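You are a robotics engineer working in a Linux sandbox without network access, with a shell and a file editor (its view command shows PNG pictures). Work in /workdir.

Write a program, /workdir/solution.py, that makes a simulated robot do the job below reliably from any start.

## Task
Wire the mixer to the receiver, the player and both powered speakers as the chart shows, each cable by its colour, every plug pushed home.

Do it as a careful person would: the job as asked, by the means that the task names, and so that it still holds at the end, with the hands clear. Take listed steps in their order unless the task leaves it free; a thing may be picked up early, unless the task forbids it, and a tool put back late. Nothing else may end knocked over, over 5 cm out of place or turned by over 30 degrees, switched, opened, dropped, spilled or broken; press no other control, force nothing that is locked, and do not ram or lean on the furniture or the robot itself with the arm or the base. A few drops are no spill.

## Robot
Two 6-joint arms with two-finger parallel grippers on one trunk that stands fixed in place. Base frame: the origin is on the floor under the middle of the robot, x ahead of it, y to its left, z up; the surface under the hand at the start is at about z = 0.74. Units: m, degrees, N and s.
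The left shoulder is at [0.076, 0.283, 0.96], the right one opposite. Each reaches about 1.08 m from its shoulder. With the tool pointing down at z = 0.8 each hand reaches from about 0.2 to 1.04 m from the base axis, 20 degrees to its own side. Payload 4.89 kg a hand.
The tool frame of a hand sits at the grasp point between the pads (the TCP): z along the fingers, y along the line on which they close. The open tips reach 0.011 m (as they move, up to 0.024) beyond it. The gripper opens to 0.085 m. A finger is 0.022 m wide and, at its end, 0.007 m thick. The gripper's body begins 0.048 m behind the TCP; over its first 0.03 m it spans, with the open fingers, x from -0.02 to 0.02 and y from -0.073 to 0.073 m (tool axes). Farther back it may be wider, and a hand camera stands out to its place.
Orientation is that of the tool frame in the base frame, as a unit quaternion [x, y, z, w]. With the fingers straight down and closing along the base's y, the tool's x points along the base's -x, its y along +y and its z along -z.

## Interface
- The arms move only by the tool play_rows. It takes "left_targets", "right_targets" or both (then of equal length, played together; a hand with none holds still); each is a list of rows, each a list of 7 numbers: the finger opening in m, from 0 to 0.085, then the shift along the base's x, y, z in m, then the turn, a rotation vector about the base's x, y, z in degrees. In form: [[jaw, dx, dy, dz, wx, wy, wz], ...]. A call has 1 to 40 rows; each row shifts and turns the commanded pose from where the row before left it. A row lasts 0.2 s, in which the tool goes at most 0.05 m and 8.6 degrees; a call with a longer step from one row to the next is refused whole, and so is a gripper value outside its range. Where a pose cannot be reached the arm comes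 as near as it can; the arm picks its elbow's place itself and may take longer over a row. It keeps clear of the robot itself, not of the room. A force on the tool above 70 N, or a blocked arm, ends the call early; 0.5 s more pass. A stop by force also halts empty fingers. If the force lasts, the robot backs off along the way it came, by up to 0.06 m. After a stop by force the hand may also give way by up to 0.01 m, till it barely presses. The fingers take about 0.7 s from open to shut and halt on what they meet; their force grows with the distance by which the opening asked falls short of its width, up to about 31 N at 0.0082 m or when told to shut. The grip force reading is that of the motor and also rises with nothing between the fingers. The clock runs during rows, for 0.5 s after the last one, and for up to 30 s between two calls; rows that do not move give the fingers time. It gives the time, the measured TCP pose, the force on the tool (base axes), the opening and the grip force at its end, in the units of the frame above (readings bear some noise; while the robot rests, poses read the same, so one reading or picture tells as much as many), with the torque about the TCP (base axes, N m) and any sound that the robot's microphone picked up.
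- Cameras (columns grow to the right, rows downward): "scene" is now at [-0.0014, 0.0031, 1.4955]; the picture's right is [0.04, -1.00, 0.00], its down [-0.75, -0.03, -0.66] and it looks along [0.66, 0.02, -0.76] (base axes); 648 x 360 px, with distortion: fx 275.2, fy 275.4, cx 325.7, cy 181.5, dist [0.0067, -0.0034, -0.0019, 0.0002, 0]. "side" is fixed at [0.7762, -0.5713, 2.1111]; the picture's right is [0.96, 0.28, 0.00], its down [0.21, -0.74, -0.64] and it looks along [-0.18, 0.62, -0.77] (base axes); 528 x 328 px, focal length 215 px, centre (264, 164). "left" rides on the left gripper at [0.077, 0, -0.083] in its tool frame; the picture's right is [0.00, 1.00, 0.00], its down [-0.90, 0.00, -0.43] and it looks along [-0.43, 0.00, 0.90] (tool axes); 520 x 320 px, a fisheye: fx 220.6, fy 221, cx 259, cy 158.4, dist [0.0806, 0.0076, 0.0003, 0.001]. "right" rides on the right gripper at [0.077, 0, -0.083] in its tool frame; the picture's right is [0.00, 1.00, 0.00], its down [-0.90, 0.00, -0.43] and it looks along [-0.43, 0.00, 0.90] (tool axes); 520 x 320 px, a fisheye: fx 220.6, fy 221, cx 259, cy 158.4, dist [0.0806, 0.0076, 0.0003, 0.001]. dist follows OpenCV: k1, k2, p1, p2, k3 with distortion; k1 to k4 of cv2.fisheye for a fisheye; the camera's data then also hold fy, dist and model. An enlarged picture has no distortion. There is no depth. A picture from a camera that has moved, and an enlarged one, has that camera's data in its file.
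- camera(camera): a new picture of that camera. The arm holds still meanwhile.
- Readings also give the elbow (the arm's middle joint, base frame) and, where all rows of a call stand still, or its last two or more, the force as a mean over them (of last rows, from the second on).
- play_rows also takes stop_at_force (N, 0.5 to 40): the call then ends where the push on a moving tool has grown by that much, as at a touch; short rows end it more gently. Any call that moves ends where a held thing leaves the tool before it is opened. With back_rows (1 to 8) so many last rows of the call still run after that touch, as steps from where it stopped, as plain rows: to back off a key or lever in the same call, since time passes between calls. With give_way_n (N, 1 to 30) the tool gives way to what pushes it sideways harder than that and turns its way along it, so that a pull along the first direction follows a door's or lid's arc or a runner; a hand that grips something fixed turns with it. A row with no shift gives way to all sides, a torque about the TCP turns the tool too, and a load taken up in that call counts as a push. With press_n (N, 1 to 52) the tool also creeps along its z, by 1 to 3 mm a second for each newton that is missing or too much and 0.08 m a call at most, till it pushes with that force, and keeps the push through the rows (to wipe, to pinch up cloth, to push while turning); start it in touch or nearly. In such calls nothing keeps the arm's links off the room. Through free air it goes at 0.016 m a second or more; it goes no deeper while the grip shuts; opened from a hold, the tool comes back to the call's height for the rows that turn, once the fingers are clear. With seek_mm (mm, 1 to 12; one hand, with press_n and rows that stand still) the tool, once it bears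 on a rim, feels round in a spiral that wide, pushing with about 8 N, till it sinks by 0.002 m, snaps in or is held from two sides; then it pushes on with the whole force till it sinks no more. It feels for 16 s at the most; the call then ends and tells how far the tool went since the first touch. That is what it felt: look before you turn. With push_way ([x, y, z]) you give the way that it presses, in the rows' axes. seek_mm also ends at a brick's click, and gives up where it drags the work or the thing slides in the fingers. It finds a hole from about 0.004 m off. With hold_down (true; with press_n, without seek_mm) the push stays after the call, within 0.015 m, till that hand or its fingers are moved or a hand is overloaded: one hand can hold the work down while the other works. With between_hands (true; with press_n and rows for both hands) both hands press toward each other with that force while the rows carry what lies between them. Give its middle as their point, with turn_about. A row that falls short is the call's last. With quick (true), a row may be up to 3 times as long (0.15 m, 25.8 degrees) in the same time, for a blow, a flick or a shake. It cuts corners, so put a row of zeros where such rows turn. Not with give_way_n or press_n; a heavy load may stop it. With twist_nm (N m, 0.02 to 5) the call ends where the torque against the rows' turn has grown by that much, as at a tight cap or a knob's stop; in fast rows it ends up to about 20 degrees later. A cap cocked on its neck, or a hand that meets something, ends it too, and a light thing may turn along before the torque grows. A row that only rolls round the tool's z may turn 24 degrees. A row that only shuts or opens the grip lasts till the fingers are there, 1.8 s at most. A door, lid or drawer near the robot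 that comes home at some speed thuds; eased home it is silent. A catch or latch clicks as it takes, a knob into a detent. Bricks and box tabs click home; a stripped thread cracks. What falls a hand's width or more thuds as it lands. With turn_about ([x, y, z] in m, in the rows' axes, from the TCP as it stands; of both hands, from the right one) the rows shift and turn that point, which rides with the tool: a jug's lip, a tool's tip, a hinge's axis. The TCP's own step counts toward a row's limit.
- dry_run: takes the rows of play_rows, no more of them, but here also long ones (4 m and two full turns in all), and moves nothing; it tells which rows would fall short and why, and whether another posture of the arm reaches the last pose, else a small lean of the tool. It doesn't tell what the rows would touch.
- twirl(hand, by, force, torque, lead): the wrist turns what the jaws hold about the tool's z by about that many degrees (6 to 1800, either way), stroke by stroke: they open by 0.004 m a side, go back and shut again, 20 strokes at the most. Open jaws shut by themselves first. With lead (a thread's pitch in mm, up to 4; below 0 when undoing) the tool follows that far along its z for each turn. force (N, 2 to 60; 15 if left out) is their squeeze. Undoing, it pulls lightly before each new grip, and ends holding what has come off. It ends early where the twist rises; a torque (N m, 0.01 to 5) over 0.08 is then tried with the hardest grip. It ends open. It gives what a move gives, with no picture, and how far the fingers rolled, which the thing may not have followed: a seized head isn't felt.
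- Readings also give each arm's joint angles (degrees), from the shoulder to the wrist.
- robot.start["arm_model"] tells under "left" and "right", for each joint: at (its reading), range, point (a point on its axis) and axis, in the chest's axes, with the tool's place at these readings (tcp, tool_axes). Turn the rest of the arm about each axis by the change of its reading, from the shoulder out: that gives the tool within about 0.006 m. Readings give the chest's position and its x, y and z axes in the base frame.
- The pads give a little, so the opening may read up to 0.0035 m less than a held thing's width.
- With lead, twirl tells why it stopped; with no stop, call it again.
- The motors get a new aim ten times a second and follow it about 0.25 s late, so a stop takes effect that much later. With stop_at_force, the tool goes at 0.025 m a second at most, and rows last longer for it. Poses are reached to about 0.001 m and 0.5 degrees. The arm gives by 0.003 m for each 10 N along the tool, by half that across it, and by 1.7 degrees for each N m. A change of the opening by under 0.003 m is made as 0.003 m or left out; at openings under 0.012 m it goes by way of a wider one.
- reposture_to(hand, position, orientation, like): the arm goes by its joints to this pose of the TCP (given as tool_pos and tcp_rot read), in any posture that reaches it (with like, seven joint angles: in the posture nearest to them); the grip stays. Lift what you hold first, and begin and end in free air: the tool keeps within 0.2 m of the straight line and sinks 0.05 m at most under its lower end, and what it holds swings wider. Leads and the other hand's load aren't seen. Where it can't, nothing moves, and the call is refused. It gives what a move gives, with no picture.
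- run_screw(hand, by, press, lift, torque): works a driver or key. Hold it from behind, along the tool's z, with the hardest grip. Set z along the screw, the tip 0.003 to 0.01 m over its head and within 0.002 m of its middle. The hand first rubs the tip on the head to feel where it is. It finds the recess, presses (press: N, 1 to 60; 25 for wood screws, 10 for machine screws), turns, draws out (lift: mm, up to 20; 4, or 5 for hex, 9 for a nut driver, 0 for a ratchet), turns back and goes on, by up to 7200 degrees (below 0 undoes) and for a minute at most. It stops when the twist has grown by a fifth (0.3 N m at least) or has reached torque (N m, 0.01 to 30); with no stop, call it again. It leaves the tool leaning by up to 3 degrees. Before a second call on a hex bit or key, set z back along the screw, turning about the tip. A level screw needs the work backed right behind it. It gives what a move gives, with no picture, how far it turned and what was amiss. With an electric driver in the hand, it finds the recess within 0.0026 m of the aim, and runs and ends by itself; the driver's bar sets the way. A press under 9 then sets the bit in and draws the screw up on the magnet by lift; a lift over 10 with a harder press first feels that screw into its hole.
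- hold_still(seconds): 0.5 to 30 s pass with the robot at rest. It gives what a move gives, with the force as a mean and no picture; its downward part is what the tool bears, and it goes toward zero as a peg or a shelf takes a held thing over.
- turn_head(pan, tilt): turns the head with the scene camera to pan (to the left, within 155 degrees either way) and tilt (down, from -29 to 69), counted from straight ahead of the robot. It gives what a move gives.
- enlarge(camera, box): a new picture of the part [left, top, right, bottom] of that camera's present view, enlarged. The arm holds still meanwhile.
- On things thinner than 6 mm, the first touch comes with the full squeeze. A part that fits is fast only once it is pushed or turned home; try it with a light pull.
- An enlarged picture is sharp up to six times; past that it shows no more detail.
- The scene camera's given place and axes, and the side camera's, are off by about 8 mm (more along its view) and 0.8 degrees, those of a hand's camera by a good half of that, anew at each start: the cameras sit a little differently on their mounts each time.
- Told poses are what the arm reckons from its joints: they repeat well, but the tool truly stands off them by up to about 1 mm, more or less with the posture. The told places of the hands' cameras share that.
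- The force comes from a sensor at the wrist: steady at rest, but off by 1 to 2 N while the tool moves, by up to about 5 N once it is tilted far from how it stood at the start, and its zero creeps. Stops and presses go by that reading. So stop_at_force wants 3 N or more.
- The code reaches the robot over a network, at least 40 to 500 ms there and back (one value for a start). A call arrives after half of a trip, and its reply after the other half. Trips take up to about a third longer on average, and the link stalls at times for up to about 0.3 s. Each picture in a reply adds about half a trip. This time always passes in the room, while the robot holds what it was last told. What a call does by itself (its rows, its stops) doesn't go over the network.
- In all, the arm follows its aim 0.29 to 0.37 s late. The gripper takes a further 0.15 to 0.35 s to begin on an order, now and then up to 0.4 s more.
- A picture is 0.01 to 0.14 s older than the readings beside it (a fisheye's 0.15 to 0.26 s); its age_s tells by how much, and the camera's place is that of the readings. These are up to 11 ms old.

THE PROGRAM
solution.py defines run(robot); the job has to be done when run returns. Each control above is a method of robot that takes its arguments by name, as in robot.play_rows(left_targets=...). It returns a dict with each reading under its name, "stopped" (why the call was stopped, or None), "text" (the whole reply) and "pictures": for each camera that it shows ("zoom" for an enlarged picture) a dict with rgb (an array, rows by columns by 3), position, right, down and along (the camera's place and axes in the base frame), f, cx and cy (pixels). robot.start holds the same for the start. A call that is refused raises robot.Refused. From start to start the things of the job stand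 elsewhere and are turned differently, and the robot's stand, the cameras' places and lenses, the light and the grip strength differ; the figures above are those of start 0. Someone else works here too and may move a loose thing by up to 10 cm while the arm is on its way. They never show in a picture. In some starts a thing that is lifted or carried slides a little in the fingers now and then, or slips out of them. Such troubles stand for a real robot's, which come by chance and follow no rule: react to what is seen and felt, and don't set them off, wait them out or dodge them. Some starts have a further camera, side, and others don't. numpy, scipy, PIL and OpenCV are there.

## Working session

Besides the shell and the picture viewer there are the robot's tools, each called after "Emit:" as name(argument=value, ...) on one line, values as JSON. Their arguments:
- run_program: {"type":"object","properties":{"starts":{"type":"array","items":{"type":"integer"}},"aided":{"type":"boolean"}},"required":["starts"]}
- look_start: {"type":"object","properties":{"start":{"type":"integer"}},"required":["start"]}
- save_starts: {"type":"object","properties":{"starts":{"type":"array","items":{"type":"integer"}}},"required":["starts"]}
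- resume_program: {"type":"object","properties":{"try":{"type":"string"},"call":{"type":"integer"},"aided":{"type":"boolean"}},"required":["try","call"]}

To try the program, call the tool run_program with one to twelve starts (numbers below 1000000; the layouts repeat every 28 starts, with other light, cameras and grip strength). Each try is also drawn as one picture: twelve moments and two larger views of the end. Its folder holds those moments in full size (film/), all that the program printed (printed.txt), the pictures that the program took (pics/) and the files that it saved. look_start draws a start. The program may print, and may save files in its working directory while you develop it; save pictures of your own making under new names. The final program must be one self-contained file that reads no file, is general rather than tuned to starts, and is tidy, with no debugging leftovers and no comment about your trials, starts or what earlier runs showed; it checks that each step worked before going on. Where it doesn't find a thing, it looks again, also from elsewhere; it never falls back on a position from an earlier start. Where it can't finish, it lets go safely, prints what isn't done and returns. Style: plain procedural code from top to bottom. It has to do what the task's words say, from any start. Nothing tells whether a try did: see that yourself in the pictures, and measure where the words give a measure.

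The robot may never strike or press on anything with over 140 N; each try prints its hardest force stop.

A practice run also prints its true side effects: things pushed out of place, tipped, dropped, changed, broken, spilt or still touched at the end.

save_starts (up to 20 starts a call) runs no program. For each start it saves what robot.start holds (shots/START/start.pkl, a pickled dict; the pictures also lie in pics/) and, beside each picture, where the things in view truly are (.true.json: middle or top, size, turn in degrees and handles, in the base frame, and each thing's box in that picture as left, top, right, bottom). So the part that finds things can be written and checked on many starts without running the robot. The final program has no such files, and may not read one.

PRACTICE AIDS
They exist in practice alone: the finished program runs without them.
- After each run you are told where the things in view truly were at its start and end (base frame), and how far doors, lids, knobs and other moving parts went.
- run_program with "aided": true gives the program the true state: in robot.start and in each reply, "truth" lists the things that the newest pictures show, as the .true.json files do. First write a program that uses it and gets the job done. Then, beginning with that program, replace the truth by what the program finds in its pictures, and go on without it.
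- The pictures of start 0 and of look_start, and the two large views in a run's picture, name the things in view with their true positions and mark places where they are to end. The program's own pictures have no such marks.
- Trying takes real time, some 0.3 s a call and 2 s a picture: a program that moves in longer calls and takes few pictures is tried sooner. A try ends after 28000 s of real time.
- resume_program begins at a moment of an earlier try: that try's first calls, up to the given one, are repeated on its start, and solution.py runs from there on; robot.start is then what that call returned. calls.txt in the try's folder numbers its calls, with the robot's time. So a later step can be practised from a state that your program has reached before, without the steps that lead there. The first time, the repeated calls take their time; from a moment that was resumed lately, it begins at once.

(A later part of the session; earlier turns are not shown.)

Emit:
run_program(starts=[0,8,19,24], aided=true)

```text
start 0: the program ran to its end; ended at 57 s after 62 calls; force stops 0; side effects: none; picture: runs/008_start0/film.png
truly, at the start (base frame, m): white cable middle [0.714, -0.254, 0.743]; white female plug middle [0.66, -0.1, 0.749], turned -175.0 degrees; white male plug middle [0.701, -0.092, 0.749], turned 19.0 degrees; orange cable middle [0.743, -0.336, 0.744]; orange female plug middle [0.7, -0.208, 0.749], turned -169.0 degrees; orange male plug middle [0.737, -0.191, 0.749], turned 148.0 degrees; yellow cable middle [0.653, 0.36, 0.743]; yellow female plug middle [0.617, 0.237, 0.749], turned 25.0 degrees; yellow male plug middle [0.658, 0.231, 0.749], turned 137.0 degrees; green cable middle [0.76, 0.305, 0.743]; green female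 plug middle [0.74, 0.198, 0.749], turned -9.0 degrees; green male plug middle [0.777, 0.177, 0.749], turned 9.0 degrees; purple cable middle [0.559, 0.379, 0.743]; purple jack plug middle [0.518, 0.248, 0.747], turned 9.0 degrees; purple jack plug middle [0.559, 0.241, 0.747], turned 156.0 degrees; demo mixer right output middle [0.577, -0.07, 0.78], slid to -0.0 (shut 0.0, open 0.0)
truly, at the end (base frame, m): white cable middle [0.714, -0.254, 0.743]; white female plug middle [0.66, -0.1, 0.749], turned -175.0 degrees; white male plug middle [0.701, -0.092, 0.749], turned 19.0 degrees; orange cable middle [0.743, -0.336, 0.744]; orange female plug middle [0.7, -0.208, 0.749], turned -169.0 degrees; orange male plug middle [0.737, -0.191, 0.749], turned 148.0 degrees; yellow cable middle [0.653, 0.36, 0.743]; yellow female plug middle [0.617, 0.237, 0.749], turned 25.0 degrees; yellow male plug middle [0.658, 0.231, 0.749], turned 137.0 degrees; green cable middle [0.76, 0.305, 0.743]; green female plug middle [0.74, 0.198, 0.749], turned -9.0 degrees; green male plug middle [0.777, 0.177, 0.749], turned 9.0 degrees; purple cable middle [0.559, 0.379, 0.743]; purple jack plug middle [0.518, 0.248, 0.747], turned 9.0 degrees; purple jack plug middle [0.559, 0.241, 0.747], turned 156.0 degrees; left demo speaker input middle [0.786, 0.355, 0.845], slid to 0.0 (shut 0.0, open 0.0)
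truly, parts that move: demo mixer right output slides from 0 (shut) to 0 (open) mm: -0 at the start, -0 to -0 on the way, -0 at the end; right demo speaker input slides from 0 (shut) to 0 (open) mm: 0 at the start, 0 to 0 on the way, 0 at the end; demo mixer channel two socket slides from 0 (shut) to 0 (open) mm: -0 at the start, -0 to -0 on the way, -0 at the end; demo mixer left output slides from 0 (shut) to 0 (open) mm: -0 at the start, -0 to -0 on the way, -0 at the end; left demo speaker input slides from 0 (shut) to 0 (open) mm: 0 at the start, 0 to 0 on the way, 0 at the end
.7
go left None (array([-0.0008, -0.0004,  0.0007]), array([-0.0809,  0.0788,  0.0087])) 38.7
  zoom cal [137, 72, 380, 244] (520, 520, 3) 417.6 (array([-0.0003,  0.0004, -0.0001]), array([ 0.0173, -0.0052, -0.1837]))
  zoom pair yellow [219, 119, 300, 200] (520, 520, 3) 1391.6 (array([-0.0007,  0.0001,  0.0002]), array([ 0.0834, -0.0442, -0.0819]))
  zoom pair green [282, 159, 351, 227] (520, 520, 3) 1515.5 (array([-0.0008,  0.0001,  0.0002]), array([ 0.0827, -0.0446, -0.0767]))
  zoom pair purple [158, 98, 240, 181] (520, 520, 3) 1277.9 (array([-0.0008,  0.0001,  0.0002]), array([ 0.0827, -0.0446, -0.0767]))
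  zoom rack [175, 231, 309, 305] (520, 520, 3) 736.5 (array([-0.0003,  0.0004, -0.0001]), array([ 0.0178,  0.0029, -0.1991]))
go right None (array([-0.0003, -0.0004,  0.0007]), array([ 0.1206,  0.0498, -0.0079])) 45.2
go left None (array([-0.0009,  0.0002,  0.001 ]), array([-0.1615, -0.07  ,  0.199 ])) 45.2
  zoom cal [149, 56, 368, 260] (520, 520, 3) 462.7 (array([ 0.0002,  0.0003, -0.    ]), array([ 0.1089, -0.0636, -0.0991]))
  zoom pair yellow [121, 85, 198, 162] (520, 520, 3) 1197.4 (array([ 0.    , -0.0006,  0.0004]), array([-0.0566,  0.0591,  0.0269]))
  zoom pair green [128, 139, 188, 200] (520, 520, 3) 1587.4 (array([ 0.    , -0.0006,  0.0004]), array([-0.0566,  0.0591,  0.0269]))
  zoom pair purple [101, 21, 190, 110] (520, 520, 3) 862.9 (array([ 0.    , -0.0006,  0.0004]), array([-0.0566,  0.0591,  0.0269]))
  zoom speaker [163, 183, 276, 296] (520, 520, 3) 842.7 (array([ 0.    , -0.0006,  0.0004]), array([-0.0566,  0.0591,  0.0269]))
  zoom pair white [256, 230, 336, 310] (520, 520, 3) 1097.2 (array([ 0.0002,  0.0002, -0.    ]), array([ 0.1038, -0.0707, -0.1231]))
  zoom pair orange [248, 285, 314, 320] (520, 520, 3) 1478.6 (array([ 0.0002,  0.0002, -0.    ]), array([ 0.1038, -0.0707, -0.1231]))
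go right None (array([-0.0007, -0.0008,  0.0008]), array([0.0166, 0.06  , 0.2342])) 53.0
  zoom rack [164, 104, 353, 212] (520, 520, 3) 569.5 (array([-0.0006,  0.0005, -0.0002]), array([0.0068, 0.0892, 0.0514]))
  zoom speaker [0, 136, 70, 245] (520, 520, 3) 604.7 (array([-0.0006,  0.0005, -0.0003]), array([0.0088, 0.0915, 0.0619]))
go right None (array([-0.0006, -0.0008,  0.0013]), array([ 0.0992,  0.1694, -0.2038])) 56.6
  zoom chart [113, 46, 404, 270] (520, 520, 3) 324.9 (array([-0.0002,  0.0003,  0.0002]), array([-0.2018,  0.0076, -0.0535]))
REAL {'play_rows': (11, 31), 'hold_still': (2, 3), 'enlarge': (37, 61), 'camera': (12, 20)} 116 cpu 1

start 8: the program ran to its end; ended at 57 s after 62 calls; force stops 0; side effects: none; picture: runs/008_start8/film.png
truly, at the start (base frame, m): white cable middle [0.511, -0.424, 0.743]; white female plug middle [0.439, -0.277, 0.749], turned -168.0 degrees; white male plug middle [0.478, -0.264, 0.749], turned 26.0 degrees; orange cable middle [0.641, -0.481, 0.743]; orange female plug middle [0.591, -0.347, 0.749], turned -171.0 degrees; orange male plug middle [0.632, -0.338, 0.749], turned 24.0 degrees; yellow cable middle [0.608, 0.281, 0.758]; yellow female plug middle [0.578, 0.155, 0.751], turned 176.0 degrees; yellow male plug middle [0.607, 0.156, 0.75], turned 179.0 degrees; green cable middle [0.617, 0.163, 0.745]; green female plug middle [0.622, 0.04, 0.749], turned -163.0 degrees; green male plug middle [0.67, 0.041, 0.749], turned 18.0 degrees; purple cable middle [0.598, 0.264, 0.748]; purple jack plug middle [0.481, 0.179, 0.747], turned 130.0 degrees; purple jack plug middle [0.52, 0.163, 0.747], turned 144.0 degrees; right demo speaker input middle [0.736, -0.395, 0.845], slid to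 0.0 (shut 0.0, open 0.0)
truly, at the end (base frame, m): white cable middle [0.511, -0.424, 0.743]; orange cable middle [0.641, -0.481, 0.743]; orange female plug middle [0.591, -0.347, 0.749], turned -171.0 degrees; orange male plug middle [0.632, -0.338, 0.749], turned 24.0 degrees; yellow cable middle [0.608, 0.281, 0.758]; yellow female plug middle [0.578, 0.155, 0.751], turned 176.0 degrees; yellow male plug middle [0.607, 0.156, 0.75], turned 179.0 degrees; green cable middle [0.617, 0.163, 0.745]; green female plug middle [0.622, 0.04, 0.749], turned -163.0 degrees; green male plug middle [0.67, 0.041, 0.749], turned 18.0 degrees; purple cable middle [0.598, 0.264, 0.748]; purple jack plug middle [0.481, 0.179, 0.747], turned 130.0 degrees; purple jack plug middle [0.52, 0.163, 0.747], turned 144.0 degrees; left demo speaker input middle [0.736, 0.255, 0.845], slid to 0.0 (shut 0.0, open 0.0); left demo speaker link output middle [0.736, 0.195, 0.845], slid to 0.0 (shut 0.0, open 0.0); demo mixer channel one socket middle [0.527, 0.03, 0.78], slid to -0.0 (shut 0.0, open 0.0)
truly, parts that move: right demo speaker input slides from 0 (shut) to 0 (open) mm: 0 at the start, 0 to 0 on the way, 0 at the end; demo mixer channel two socket slides from 0 (shut) to 0 (open) mm: -0 at the start, -0 to -0 on the way, -0 at the end; demo mixer left output slides from 0 (shut) to 0 (open) mm: -0 at the start, -0 to -0 on the way, -0 at the end; receiver output b slides from 0 (shut) to 0 (open) mm: 0 at the start, 0 to 0 on the way, 0 at the end; left demo speaker input slides from 0 (shut) to 0 (open) mm: 0 at the start, 0 to 0 on the way, 0 at the end; left demo speaker link output slides from 0 (shut) to 0 (open) mm: 0 at the start, 0 to 0 on the way, 0 at the end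; demo mixer right output slides from 0 (shut) to 0 (open) mm: -0 at the start, -0 to -0 on the way, -0 at the end; demo mixer channel one socket slides from 0 (shut) to 0 (open) mm: -0 at the start, -0 to -0 on the way, -0 at the end

go left None (array([-0.0008,  0.0004,  0.0008]), array([-0.0264,  0.3372,  0.0581])) 38.4
  zoom cal [137, 72, 380, 244] (520, 520, 3) 417.6 (array([-0.0006,  0.    ,  0.0002]), array([-0.0551, -0.1513, -0.1343]))
  zoom pair yellow [224, 108, 308, 191] (520, 520, 3) 1334.1 (array([-0.0005, -0.0002,  0.0001]), array([-0.1086, -0.0922, -0.0543]))
  zoom pair green [243, 171, 310, 238] (520, 520, 3) 1624.7 (array([-0.0005, -0.0002,  0.0001]), array([-0.1098, -0.0926, -0.0518]))
  zoom pair purple [166, 83, 252, 169] (520, 520, 3) 1227.7 (array([-0.0005, -0.0002,  0.0001]), array([-0.1091, -0.0922, -0.057 ]))
  zoom rack [175, 231, 309, 305] (520, 520, 3) 736.5 (array([-0.0007,  0.    ,  0.0002]), array([-0.0579, -0.1476, -0.1437]))
go right None (array([-0.0002, -0.    ,  0.0007]), array([-0.2465, -0.1317, -0.0044])) 44.9
go left None (array([-0.0012,  0.0006,  0.001 ]), array([-0.2237, -0.2937, -0.0496])) 44.9
  zoom cal [149, 56, 368, 260] (520, 520, 3) 462.7 (array([ 0.0001,  0.0002, -0.0004]), array([-0.0931, -0.1079, -0.1329]))
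  zoom pair yellow [133, 87, 212, 165] (520, 520, 3) 1221.5 (array([-0.0002, -0.0008,  0.0003]), array([-0.0799, -0.1223, -0.0635]))
  zoom pair green [93, 117, 156, 181] (520, 520, 3) 1323.2 (array([-0.0002, -0.0008,  0.0003]), array([-0.0799, -0.1223, -0.0635]))
  zoom pair purple [121, 26, 212, 118] (520, 520, 3) 937.1 (array([-0.0001, -0.0008,  0.0002]), array([-0.0799, -0.1223, -0.0635]))
  zoom speaker [163, 183, 276, 296] (520, 520, 3) 842.7 (array([-0.0002, -0.0008,  0.0003]), array([-0.0799, -0.1223, -0.0635]))
  zoom pair white [134, 216, 212, 295] (520, 520, 3) 1075.3 (array([ 0.0001,  0.0001, -0.0003]), array([-0.091 , -0.1126, -0.146 ]))
  zoom pair orange [207, 289, 272, 320] (520, 520, 3) 1506.1 (array([ 0.0001,  0.0001, -0.0003]), array([-0.091 , -0.1126, -0.146 ]))
go right None (array([-0.0007, -0.0003,  0.001 ]), array([0.0853, 0.066 , 0.0164])) 52.5
  zoom rack [164, 104, 353, 212] (520, 520, 3) 569.5 (array([-0.0004,  0.0004,  0.0001]), array([-0.0015, -0.2348, -0.0146]))
  zoom speaker [0, 136, 70, 245] (520, 520, 3) 604.7 (array([-0.0004,  0.0005,  0.0001]), array([ 0.0028, -0.2235, -0.0024]))
go right None (array([-0.0011, -0.0003,  0.0008]), array([0.2006, 0.2825, 0.1037])) 56.0
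  zoom chart [113, 46, 404, 270] (520, 520, 3) 324.9 (array([-0.0004,  0.0002,  0.0001]), array([ 0.0128, -0.1173, -0.1311]))
REAL {'play_rows': (11, 30), 'hold_still': (2, 3), 'enlarge': (37, 60), 'camera': (12, 20)} 113 cpu 1

start 19: the program ran to its end; ended at 41 s after 62 calls; force stops 0; side effects: none; picture: runs/008_start19/film.png
truly, at the start (base frame, m): white cable middle [0.558, -0.281, 0.743]; white female plug middle [0.499, -0.129, 0.749], turned -174.0 degrees; white male plug middle [0.539, -0.119, 0.749], turned 22.0 degrees; orange cable middle [0.666, -0.192, 0.743]; orange female plug middle [0.736, -0.067, 0.749], turned 139.0 degrees; orange male plug middle [0.769, -0.092, 0.749], turned -29.0 degrees; yellow cable middle [0.657, 0.416, 0.745]; yellow female plug middle [0.624, 0.298, 0.75], turned -157.0 degrees; yellow male plug middle [0.662, 0.287, 0.749], turned -106.0 degrees; green cable middle [0.751, 0.354, 0.743]; green female plug middle [0.77, 0.226, 0.749], turned 17.0 degrees; green male plug middle [0.807, 0.241, 0.749], turned 179.0 degrees; purple cable middle [0.589, 0.407, 0.743]; purple jack plug middle [0.562, 0.272, 0.747], turned 12.0 degrees; purple jack plug middle [0.603, 0.27, 0.747], turned 177.0 degrees; demo mixer right output middle [0.627, -0.02, 0.78], slid to -0.0 (shut 0.0, open 0.0)
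truly, at the end (base frame, m): white cable middle [0.558, -0.281, 0.743]; white female plug middle [0.499, -0.129, 0.749], turned -174.0 degrees; white male plug middle [0.539, -0.119, 0.749], turned 22.0 degrees; orange cable middle [0.666, -0.192, 0.743]; orange female plug middle [0.736, -0.067, 0.749], turned 139.0 degrees; orange male plug middle [0.769, -0.092, 0.749], turned -29.0 degrees; yellow cable middle [0.657, 0.416, 0.745]; yellow female plug middle [0.624, 0.298, 0.75], turned -157.0 degrees; yellow male plug middle [0.662, 0.287, 0.749], turned -106.0 degrees; green cable middle [0.751, 0.354, 0.743]; green female plug middle [0.77, 0.226, 0.749], turned 17.0 degrees; green male plug middle [0.807, 0.241, 0.749], turned 179.0 degrees; purple cable middle [0.589, 0.407, 0.743]; purple jack plug middle [0.562, 0.272, 0.747], turned 12.0 degrees; purple jack plug middle [0.603, 0.27, 0.747], turned 177.0 degrees; left demo speaker input middle [0.836, 0.405, 0.845], slid to 0.0 (shut 0.0, open 0.0)
truly, parts that move: demo mixer right output slides from 0 (shut) to 0 (open) mm: -0 at the start, -0 to -0 on the way, -0 at the end; right demo speaker input slides from 0 (shut) to 0 (open) mm: 0 at the start, 0 to 0 on the way, 0 at the end; demo mixer channel two socket slides from 0 (shut) to 0 (open) mm: -0 at the start, -0 to -0 on the way, -0 at the end; demo mixer left output slides from 0 (shut) to 0 (open) mm: -0 at the start, -0 to -0 on the way, -0 at the end; receiver output b slides from 0 (shut) to 0 (open) mm: 0 at the start, 0 to 0 on the way, 0 at the end; left demo speaker input slides from 0 (shut) to 0 (open) mm: 0 at the start, 0 to 0 on the way, 0 at the end; left demo speaker link output slides from 0 (shut) to 0 (open) mm: 0 at the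 start, 0 to 0 on the way, 0 at the end
t None (array([-0.0006, -0.0004,  0.0002]), array([-0.1038,  0.2529,  0.1548])) 28.6
  zoom cal [137, 72, 380, 244] (520, 520, 3) 417.6 (array([-0.0006,  0.0005, -0.0006]), array([ 0.012 , -0.0456,  0.0832]))
  zoom pair yellow [191, 108, 275, 191] (520, 520, 3) 1321.4 (array([-0.0005,  0.0001,  0.0001]), array([-0.0426, -0.0985, -0.0329]))
  zoom pair green [271, 158, 341, 228] (520, 520, 3) 1525.0 (array([-0.0005,  0.0001, -0.    ]), array([-0.0489, -0.0929, -0.0332]))
  zoom pair purple [154, 112, 233, 191] (520, 520, 3) 1325.0 (array([-0.0005,  0.0001, -0.    ]), array([-0.0489, -0.0912, -0.0332]))
  zoom rack [175, 231, 309, 305] (520, 520, 3) 736.5 (array([-0.0007,  0.0005, -0.0006]), array([ 0.0127, -0.017 ,  0.0559]))
go right None (array([-0.0003, -0.    ,  0.0002]), array([ 0.1281,  0.0628, -0.0647])) 32.9
go left None (array([-0.0009,  0.    ,  0.0006]), array([-0.1367, -0.07  ,  0.0871])) 32.9
  zoom cal [149, 56, 368, 260] (520, 520, 3) 462.7 (array([ 0.0004, -0.    , -0.0003]), array([-0.1128, -0.1524,  0.0556]))
  zoom pair yellow [114, 59, 197, 142] (520, 520, 3) 1049.7 (array([-0.0001, -0.0003,  0.0005]), array([ 0.0084, -0.1543, -0.0089]))
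  zoom pair green [121, 132, 184, 194] (520, 520, 3) 1489.9 (array([-0.0001, -0.0003,  0.0005]), array([ 0.011 , -0.1498, -0.0025]))
  zoom pair purple [85, 20, 172, 107] (520, 520, 3) 806.9 (array([-0.0001, -0.0003,  0.0005]), array([ 0.0122, -0.1462,  0.0001]))
  zoom speaker [163, 183, 276, 296] (520, 520, 3) 842.7 (array([-0.0001, -0.0003,  0.0005]), array([ 0.0174, -0.1498,  0.0001]))
  zoom pair white [111, 206, 188, 283] (520, 520, 3) 1044.0 (array([ 0.0005, -0.0001, -0.0002]), array([-0.1119, -0.1647,  0.0189]))
  zoom pair orange [259, 252, 333, 320] (520, 520, 3) 1206.4 (array([ 0.0005, -0.0001, -0.0002]), array([-0.1119, -0.1647,  0.0189]))
go right None (array([-0.001 , -0.0005,  0.0008]), array([ 0.1386, -0.1487, -0.0984])) 37.7
  zoom rack [164, 104, 353, 212] (520, 520, 3) 569.5 (array([-0.0002,  0.0008, -0.0001]), array([ 0.0991, -0.1823,  0.0843]))
  zoom speaker [0, 136, 70, 245] (520, 520, 3) 604.7 (array([-0.0002,  0.0009, -0.0001]), array([ 0.1056, -0.1759,  0.0942]))
go right None (array([-0.0005, -0.0009,  0.0005]), array([ 0.0293, -0.1424,  0.0127])) 40.3
  zoom chart [113, 46, 404, 270] (520, 520, 3) 324.9 (array([-0.0002,  0.0006, -0.0001]), array([ 0.0103, -0.0789,  0.0866]))
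REAL {'play_rows': (11, 30), 'hold_still': (2, 3), 'enlarge': (37, 55), 'camera': (12, 20)} 109 cpu 1

start 24: the program ran to its end; ended at 35 s after 62 calls; force stops 0; side effects: none; picture: runs/008_start24/film.png
truly, at the start (base frame, m): white cable middle [0.699, -0.209, 0.746]; white female plug middle [0.613, -0.068, 0.749], turned 24.0 degrees; white male plug middle [0.651, -0.054, 0.749], turned 26.0 degrees; orange cable middle [0.725, -0.221, 0.744]; orange female plug middle [0.698, -0.077, 0.75], turned -111.0 degrees; orange male plug middle [0.744, -0.082, 0.749], turned -172.0 degrees; yellow cable middle [0.716, 0.42, 0.743]; yellow female plug middle [0.661, 0.304, 0.749], turned 22.0 degrees; yellow male plug middle [0.701, 0.293, 0.749], turned 128.0 degrees; green cable middle [0.796, 0.345, 0.747]; green female plug middle [0.819, 0.268, 0.749], turned 150.0 degrees; green male plug middle [0.855, 0.246, 0.749], turned 9.0 degrees; purple cable middle [0.507, 0.47, 0.743]; purple jack plug middle [0.485, 0.334, 0.747], turned 18.0 degrees; purple jack plug middle [0.527, 0.334, 0.747], turned 165.0 degrees; demo mixer right output middle [0.627, 0.03, 0.78], slid to -0.0 (shut 0.0, open 0.0)
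truly, at the end (base frame, m): white cable middle [0.699, -0.209, 0.746]; white female plug middle [0.613, -0.068, 0.749], turned 24.0 degrees; white male plug middle [0.651, -0.054, 0.749], turned 26.0 degrees; orange cable middle [0.725, -0.221, 0.744]; orange female plug middle [0.698, -0.077, 0.75], turned -111.0 degrees; orange male plug middle [0.744, -0.082, 0.749], turned -172.0 degrees; yellow cable middle [0.716, 0.42, 0.743]; yellow female plug middle [0.661, 0.304, 0.749], turned 22.0 degrees; yellow male plug middle [0.701, 0.293, 0.749], turned 128.0 degrees; green cable middle [0.796, 0.345, 0.747]; green female plug middle [0.819, 0.268, 0.749], turned 150.0 degrees; green male plug middle [0.855, 0.246, 0.749], turned 9.0 degrees; purple cable middle [0.507, 0.47, 0.743]; purple jack plug middle [0.485, 0.334, 0.747], turned 18.0 degrees; purple jack plug middle [0.527, 0.334, 0.747], turned 165.0 degrees; left demo speaker input middle [0.836, 0.455, 0.845], slid to 0.0 (shut 0.0, open 0.0)
truly, parts that move: demo mixer right output slides from 0 (shut) to 0 (open) mm: -0 at the start, -0 to -0 on the way, -0 at the end; right demo speaker input slides from 0 (shut) to 0 (open) mm: 0 at the start, 0 to 0 on the way, 0 at the end; demo mixer channel two socket slides from 0 (shut) to 0 (open) mm: -0 at the start, -0 to -0 on the way, -0 at the end; demo mixer left output slides from 0 (shut) to 0 (open) mm: -0 at the start, -0 to -0 on the way, -0 at the end; receiver output b slides from 0 (shut) to 0 (open) mm: 0 at the start, 0 to 0 on the way, 0 at the end; left demo speaker input slides from 0 (shut) to 0 (open) mm: 0 at the start, 0 to 0 on the way, 0 at the end; left demo speaker link output slides from 0 (shut) to 0 (open) mm: 0 at the start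, 0 to 0 on the way, 0 at the end; right demo speaker link output slides from 0 (shut) to 0 (open) mm: 0 at the start, 0 to 0 on the way, 0 at the end
 ])) 25.0
go left None (array([ 0.0004, -0.0007,  0.0002]), array([-0.1504, -0.0118,  0.0148])) 25.0
  zoom cal [137, 72, 380, 244] (520, 520, 3) 417.6 (array([-0.0002, -0.0005,  0.    ]), array([-0.0518, -0.0502, -0.0247]))
  zoom pair yellow [212, 137, 288, 213] (520, 520, 3) 1474.1 (array([ 0.0002, -0.0003,  0.0003]), array([-0.0264, -0.0034, -0.0336]))
  zoom pair green [291, 174, 355, 238] (520, 520, 3) 1587.4 (array([ 0.0001, -0.0003,  0.0003]), array([-0.0291, -0.008 , -0.0381]))
  zoom pair purple [110, 96, 187, 173] (520, 520, 3) 1167.1 (array([ 0.0001, -0.0003,  0.0003]), array([-0.0284, -0.0052, -0.0434]))
  zoom rack [175, 231, 309, 305] (520, 520, 3) 736.5 (array([-0.0003, -0.0006,  0.    ]), array([-0.0331, -0.0254, -0.0605]))
go right None (array([-0.0006,  0.0002,  0.0008]), array([-0.1953, -0.0129, -0.1521])) 28.6
go left None (array([-0.0006,  0.    ,  0.0001]), array([-0.2486,  0.0419,  0.0623])) 28.6
  zoom cal [149, 56, 368, 260] (520, 520, 3) 462.7 (array([-0.0002, -0.0002, -0.0001]), array([ 0.1003, -0.0912,  0.0066]))
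  zoom pair yellow [101, 84, 176, 159] (520, 520, 3) 1129.1 (array([0.0003, 0.0003, 0.0002]), array([-0.1049, -0.0909,  0.0518]))
  zoom pair green [121, 149, 178, 206] (520, 520, 3) 1608.5 (array([0.0003, 0.0003, 0.0002]), array([-0.1037, -0.0872,  0.0543]))
  zoom pair purple [71, 0, 165, 50] (520, 520, 3) 680.2 (array([0.0003, 0.0003, 0.0002]), array([-0.1011, -0.0828,  0.0607]))
  zoom speaker [163, 183, 276, 296] (520, 520, 3) 842.7 (array([0.0003, 0.0003, 0.0002]), array([-0.0986, -0.0828,  0.0672]))
  zoom pair white [179, 234, 258, 313] (520, 520, 3) 1088.6 (array([-0.0003, -0.0003, -0.0002]), array([ 0.0834, -0.1082, -0.0244]))
  zoom pair orange [227, 267, 299, 320] (520, 520, 3) 1366.1 (array([-0.0003, -0.0003, -0.0002]), array([ 0.0817, -0.1082, -0.0289]))
go right None (array([-0.0011, -0.0005,  0.001 ]), array([ 0.2629,  0.0816, -0.1671])) 32.5
  zoom rack [164, 104, 353, 212] (520, 520, 3) 569.5 (array([-0.0003, -0.0002, -0.0001]), array([ 0.0073, -0.0839, -0.0068]))
  zoom speaker [0, 136, 70, 245] (520, 520, 3) 604.7 (array([-0.0003, -0.0001, -0.0001]), array([ 0.0089, -0.0934,  0.0055]))
go right None (array([-0.0009, -0.0005,  0.0008]), array([-0.1447,  0.0995,  0.0673])) 34.7
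  zoom chart [113, 46, 404, 270] (520, 520, 3) 324.9 (array([-0.0005, -0.0002, -0.0001]), array([-0.0155, -0.0509,  0.0223]))
REAL {'play_rows': (11, 28), 'hold_still': (2, 2), 'enlarge': (37, 47), 'camera': (12, 16)} 94 cpu 1
```

```bash
cd /workdir; ls -l --time-style=full-iso runs; cat runs/008_start0/printed.txt | cut -c1-200; tail -n1 runs/0{09,10,11}*/printed.txt; df -h .
```

```text
total 36
drwxr-xr-x 4 agent agent 4096 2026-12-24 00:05:04.203467169 +0000 003_start0
drwxr-xr-x 4 agent agent 4096 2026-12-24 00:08:00.583473616 +0000 004_start0
drwxr-xr-x 4 agent agent 4096 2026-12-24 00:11:41.163481678 +0000 005_start0
drwxr-xr-x 4 agent agent 4096 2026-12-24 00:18:32.167496700 +0000 006_start0
drwxr-xr-x 4 agent agent 4096 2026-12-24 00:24:53.023510620 +0000 007_start0
drwxr-xr-x 4 agent agent 4096 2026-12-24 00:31:05.231524224 +0000 008_start0
drwxr-xr-x 4 agent agent 4096 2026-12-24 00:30:58.191523966 +0000 008_start19
drwxr-xr-x 4 agent agent 4096 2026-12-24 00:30:42.299523386 +0000 008_start24
drwxr-xr-x 4 agent agent 4096 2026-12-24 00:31:02.679524131 +0000 008_start8
go right None (array([ 0.0002, -0.0005, -0.0004]), array([ 0.1438,  0.0228, -0.0692])) 1.8
go left None (array([ 0.    , -0.0009, -0.0007]), array([ 0.1815,  0.2359, -0.122 ])) 4.7
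go right None (array([-0.0002, -0.0003, -0.0002]), array([ 0.058 , -0.1188, -0.1737])) 4.7
  zoom cal [156, 63, 361, 253] (520, 520, 3) 502.8 (array([-0.0006, -0.0001, -0.0001]), array([ 0.105 ,  0.0897, -0.027 ]))
  zoom pair white [285, 184, 353, 252] (520, 520, 3) 1483.0 (array([-0.0005, -0.0002, -0.0003]), array([-0.1474, -0.0032, -0.1185]))
  zoom pair orange [224, 175, 296, 246] (520, 520, 3) 1520.2 (array([-0.0005, -0.0002, -0.0003]), array([-0.1474, -0.0032, -0.1185]))
  zoom wide [157, 51, 397, 272] (520, 520, 3) 407.6 (array([-0.0005, -0.0002, -0.0003]), array([-0.1474, -0.0032, -0.1185]))
go left None (array([-0.0005, -0.0002,  0.0002]), array([0.1136, 0.1816, 0.015 ])) 11.1
go right None (array([-0.0001, -0.0009,  0.0001]), array([-0.1661,  0.0583, -0.3387])) 11.1
  zoom cal [137, 72, 380, 244] (520, 520, 3) 417.6 (array([-0.0001,  0.    , -0.0001]), array([-0.0186,  0.0676,  0.0168]))
  zoom pair white [211, 163, 281, 232] (520, 520, 3) 1577.1 (array([-0.0006, -0.    ,  0.0002]), array([-0.104 , -0.1935, -0.0747]))
  zoom pair orange [165, 118, 244, 197] (520, 520, 3) 1360.3 (array([-0.0006, -0.    ,  0.0002]), array([-0.1015, -0.1941, -0.0735]))
  zoom rack [175, 231, 309, 305] (520, 520, 3) 736.5 (array([-0.0001,  0.0001, -0.0002]), array([-0.0195,  0.0694,  0.0376]))
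go left None (array([ 0.0005, -0.0003,  0.0007]), array([-0.1567, -0.0849,  0.1835])) 17.1
go right None (array([-0.0003, -0.001 ,  0.0006]), array([ 0.3357, -0.07  ,  0.0744])) 17.1
  zoom cal [149, 56, 368, 260] (520, 520, 3) 462.7 (array([0.0005, 0.0001, 0.0001]), array([ 0.0012, -0.0622, -0.0671]))
  zoom pair white [356, 110, 422, 176] (520, 520, 3) 1277.9 (array([-0.0005,  0.0003, -0.    ]), array([-0.0858,  0.1271, -0.1049]))
  zoom pair orange [296, 122, 365, 191] (520, 520, 3) 1506.1 (array([-0.0005,  0.0003, -0.    ]), array([-0.087 ,  0.1271, -0.1075]))
  zoom speaker [204, 183, 319, 297] (520, 520, 3) 866.8 (array([-0.0005,  0.0003, -0.    ]), array([-0.087 ,  0.1249, -0.1075]))
  zoom pair yellow [234, 256, 308, 320] (520, 520, 3) 1323.2 (array([0.0006, 0.0002, 0.0002]), array([ 0.0047, -0.0723, -0.0461]))
  zoom pair green [158, 264, 228, 320] (520, 520, 3) 1256.4 (array([0.0005, 0.0001, 0.0001]), array([ 0.0047, -0.0723, -0.0461]))
  zoom pair purple [291, 232, 367, 308] (520, 520, 3) 1089.8 (array([0.0005, 0.0001, 0.0001]), array([ 0.0047, -0.0723, -0.0461]))
go left None (array([ 0.    , -0.0006,  0.0006]), array([-0.0546, -0.0464,  0.2387])) 24.8
  zoom rack [164, 104, 353, 212] (520, 520, 3) 569.5 (array([-0.0002, -0.0004, -0.0001]), array([-0.1259,  0.1208, -0.0496]))
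  zoom speaker [441, 136, 520, 247] (520, 520, 3) 545.5 (array([-0.0003, -0.0004, -0.0001]), array([-0.1273,  0.1333, -0.0603]))
go left None (array([ 0.    , -0.0005,  0.0011]), array([-0.2592,  0.0537, -0.0366])) 28.9
go right None (array([-0.0012,  0.0003, -0.0003]), array([ 0.0764, -0.0222, -0.1266])) 31.8
go left None (array([-0.0001, -0.0003,  0.0006]), array([-0.1486,  0.0241, -0.0414])) 31.8
  zoom cal [156, 63, 361, 253] (520, 520, 3) 502.8 (array([-0.0004, -0.0003, -0.0001]), array([-0.1363, -0.1458, -0.122 ]))
  zoom pair yellow [181, 143, 257, 219] (520, 520, 3) 1430.6 (array([-0.0004, -0.0003, -0.0001]), array([-0.0281,  0.0816, -0.1199]))
  zoom pair green [203, 208, 267, 273] (520, 520, 3) 1534.7 (array([-0.0004, -0.0003, -0.0001]), array([-0.0239,  0.0839, -0.119 ]))
  zoom pair purple [151, 88, 231, 168] (520, 520, 3) 1274.5 (array([-0.0004, -0.0003, -0.0001]), array([-0.0258,  0.0807, -0.1184]))
  zoom wide [120, 51, 360, 272] (520, 520, 3) 407.4 (array([-0.0004, -0.0003, -0.0001]), array([-0.0287,  0.0807, -0.1186]))
go right None (array([-0.0005, -0.0004,  0.0003]), array([ 0.1436, -0.0605, -0.2123])) 38.7
go left None (array([-0.0008, -0.0004,  0.0007]), array([-0.0809,  0.0788,  0.0087])) 38.7
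  zoom cal [137, 72, 380, 244] (520, 520, 3) 417.6 (array([-0.0003,  0.0004, -0.0001]), array([ 0.0173, -0.0052, -0.1837]))
  zoom pair yellow [219, 119, 300, 200] (520, 520, 3) 1391.6 (array([-0.0007,  0.0001,  0.0002]), array([ 0.0834, -0.0442, -0.0819]))
  zoom pair green [282, 159, 351, 227] (520, 520, 3) 1515.5 (array([-0.0008,  0.0001,  0.0002]), array([ 0.0827, -0.0446, -0.0767]))
  zoom pair purple [158, 98, 240, 181] (520, 520, 3) 1277.9 (array([-0.0008,  0.0001,  0.0002]), array([ 0.0827, -0.0446, -0.0767]))
  zoom rack [175, 231, 309, 305] (520, 520, 3) 736.5 (array([-0.0003,  0.0004, -0.0001]), array([ 0.0178,  0.0029, -0.1991]))
go right None (array([-0.0003, -0.0004,  0.0007]), array([ 0.1206,  0.0498, -0.0079])) 45.2
go left None (array([-0.0009,  0.0002,  0.001 ]), array([-0.1615, -0.07  ,  0.199 ])) 45.2
  zoom cal [149, 56, 368, 260] (520, 520, 3) 462.7 (array([ 0.0002,  0.0003, -0.    ]), array([ 0.1089, -0.0636, -0.0991]))
  zoom pair yellow [121, 85, 198, 162] (520, 520, 3) 1197.4 (array([ 0.    , -0.0006,  0.0004]), array([-0.0566,  0.0591,  0.0269]))
  zoom pair green [128, 139, 188, 200] (520, 520, 3) 1587.4 (array([ 0.    , -0.0006,  0.0004]), array([-0.0566,  0.0591,  0.0269]))
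  zoom pair purple [101, 21, 190, 110] (520, 520, 3) 862.9 (array([ 0.    , -0.0006,  0.0004]), array([-0.0566,  0.0591,  0.0269]))
  zoom speaker [163, 183, 276, 296] (520, 520, 3) 842.7 (array([ 0.    , -0.0006,  0.0004]), array([-0.0566,  0.0591,  0.0269]))
  zoom pair white [256, 230, 336, 310] (520, 520, 3) 1097.2 (array([ 0.0002,  0.0002, -0.    ]), array([ 0.1038, -0.0707, -0.1231]))
  zoom pair orange [248, 285, 314, 320] (520, 520, 3) 1478.6 (array([ 0.0002,  0.0002, -0.    ]), array([ 0.1038, -0.0707, -0.1231]))
go right None (array([-0.0007, -0.0008,  0.0008]), array([0.0166, 0.06  , 0.2342])) 53.0
  zoom rack [164, 104, 353, 212] (520, 520, 3) 569.5 (array([-0.0006,  0.0005, -0.0002]), array([0.0068, 0.0892, 0.0514]))
  zoom speaker [0, 136, 70, 245] (520, 520, 3) 604.7 (array([-0.0006,  0.0005, -0.0003]), array([0.0088, 0.0915, 0.0619]))
go right None (array([-0.0006, -0.0008,  0.0013]), array([ 0.0992,  0.1694, -0.2038])) 56.6
  zoom chart [113, 46, 404, 270] (520, 520, 3) 324.9 (array([-0.0002,  0.0003,  0.0002]), array([-0.2018,  0.0076, -0.0535]))
REAL {'play_rows': (11, 31), 'hold_still': (2, 3), 'enlarge': (37, 61), 'camera': (12, 20)} 116 cpu 1
Filesystem      Size  Used Avail Use% Mounted on
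/dev/vda        252G  1.7G   80G   3% /tail: cannot open 'runs/009*/printed.txt' for reading: No such file or directory
tail: cannot open 'runs/010*/printed.txt' for reading: No such file or directory
tail: cannot open 'runs/011*/printed.txt' for reading: No such file or directory
```

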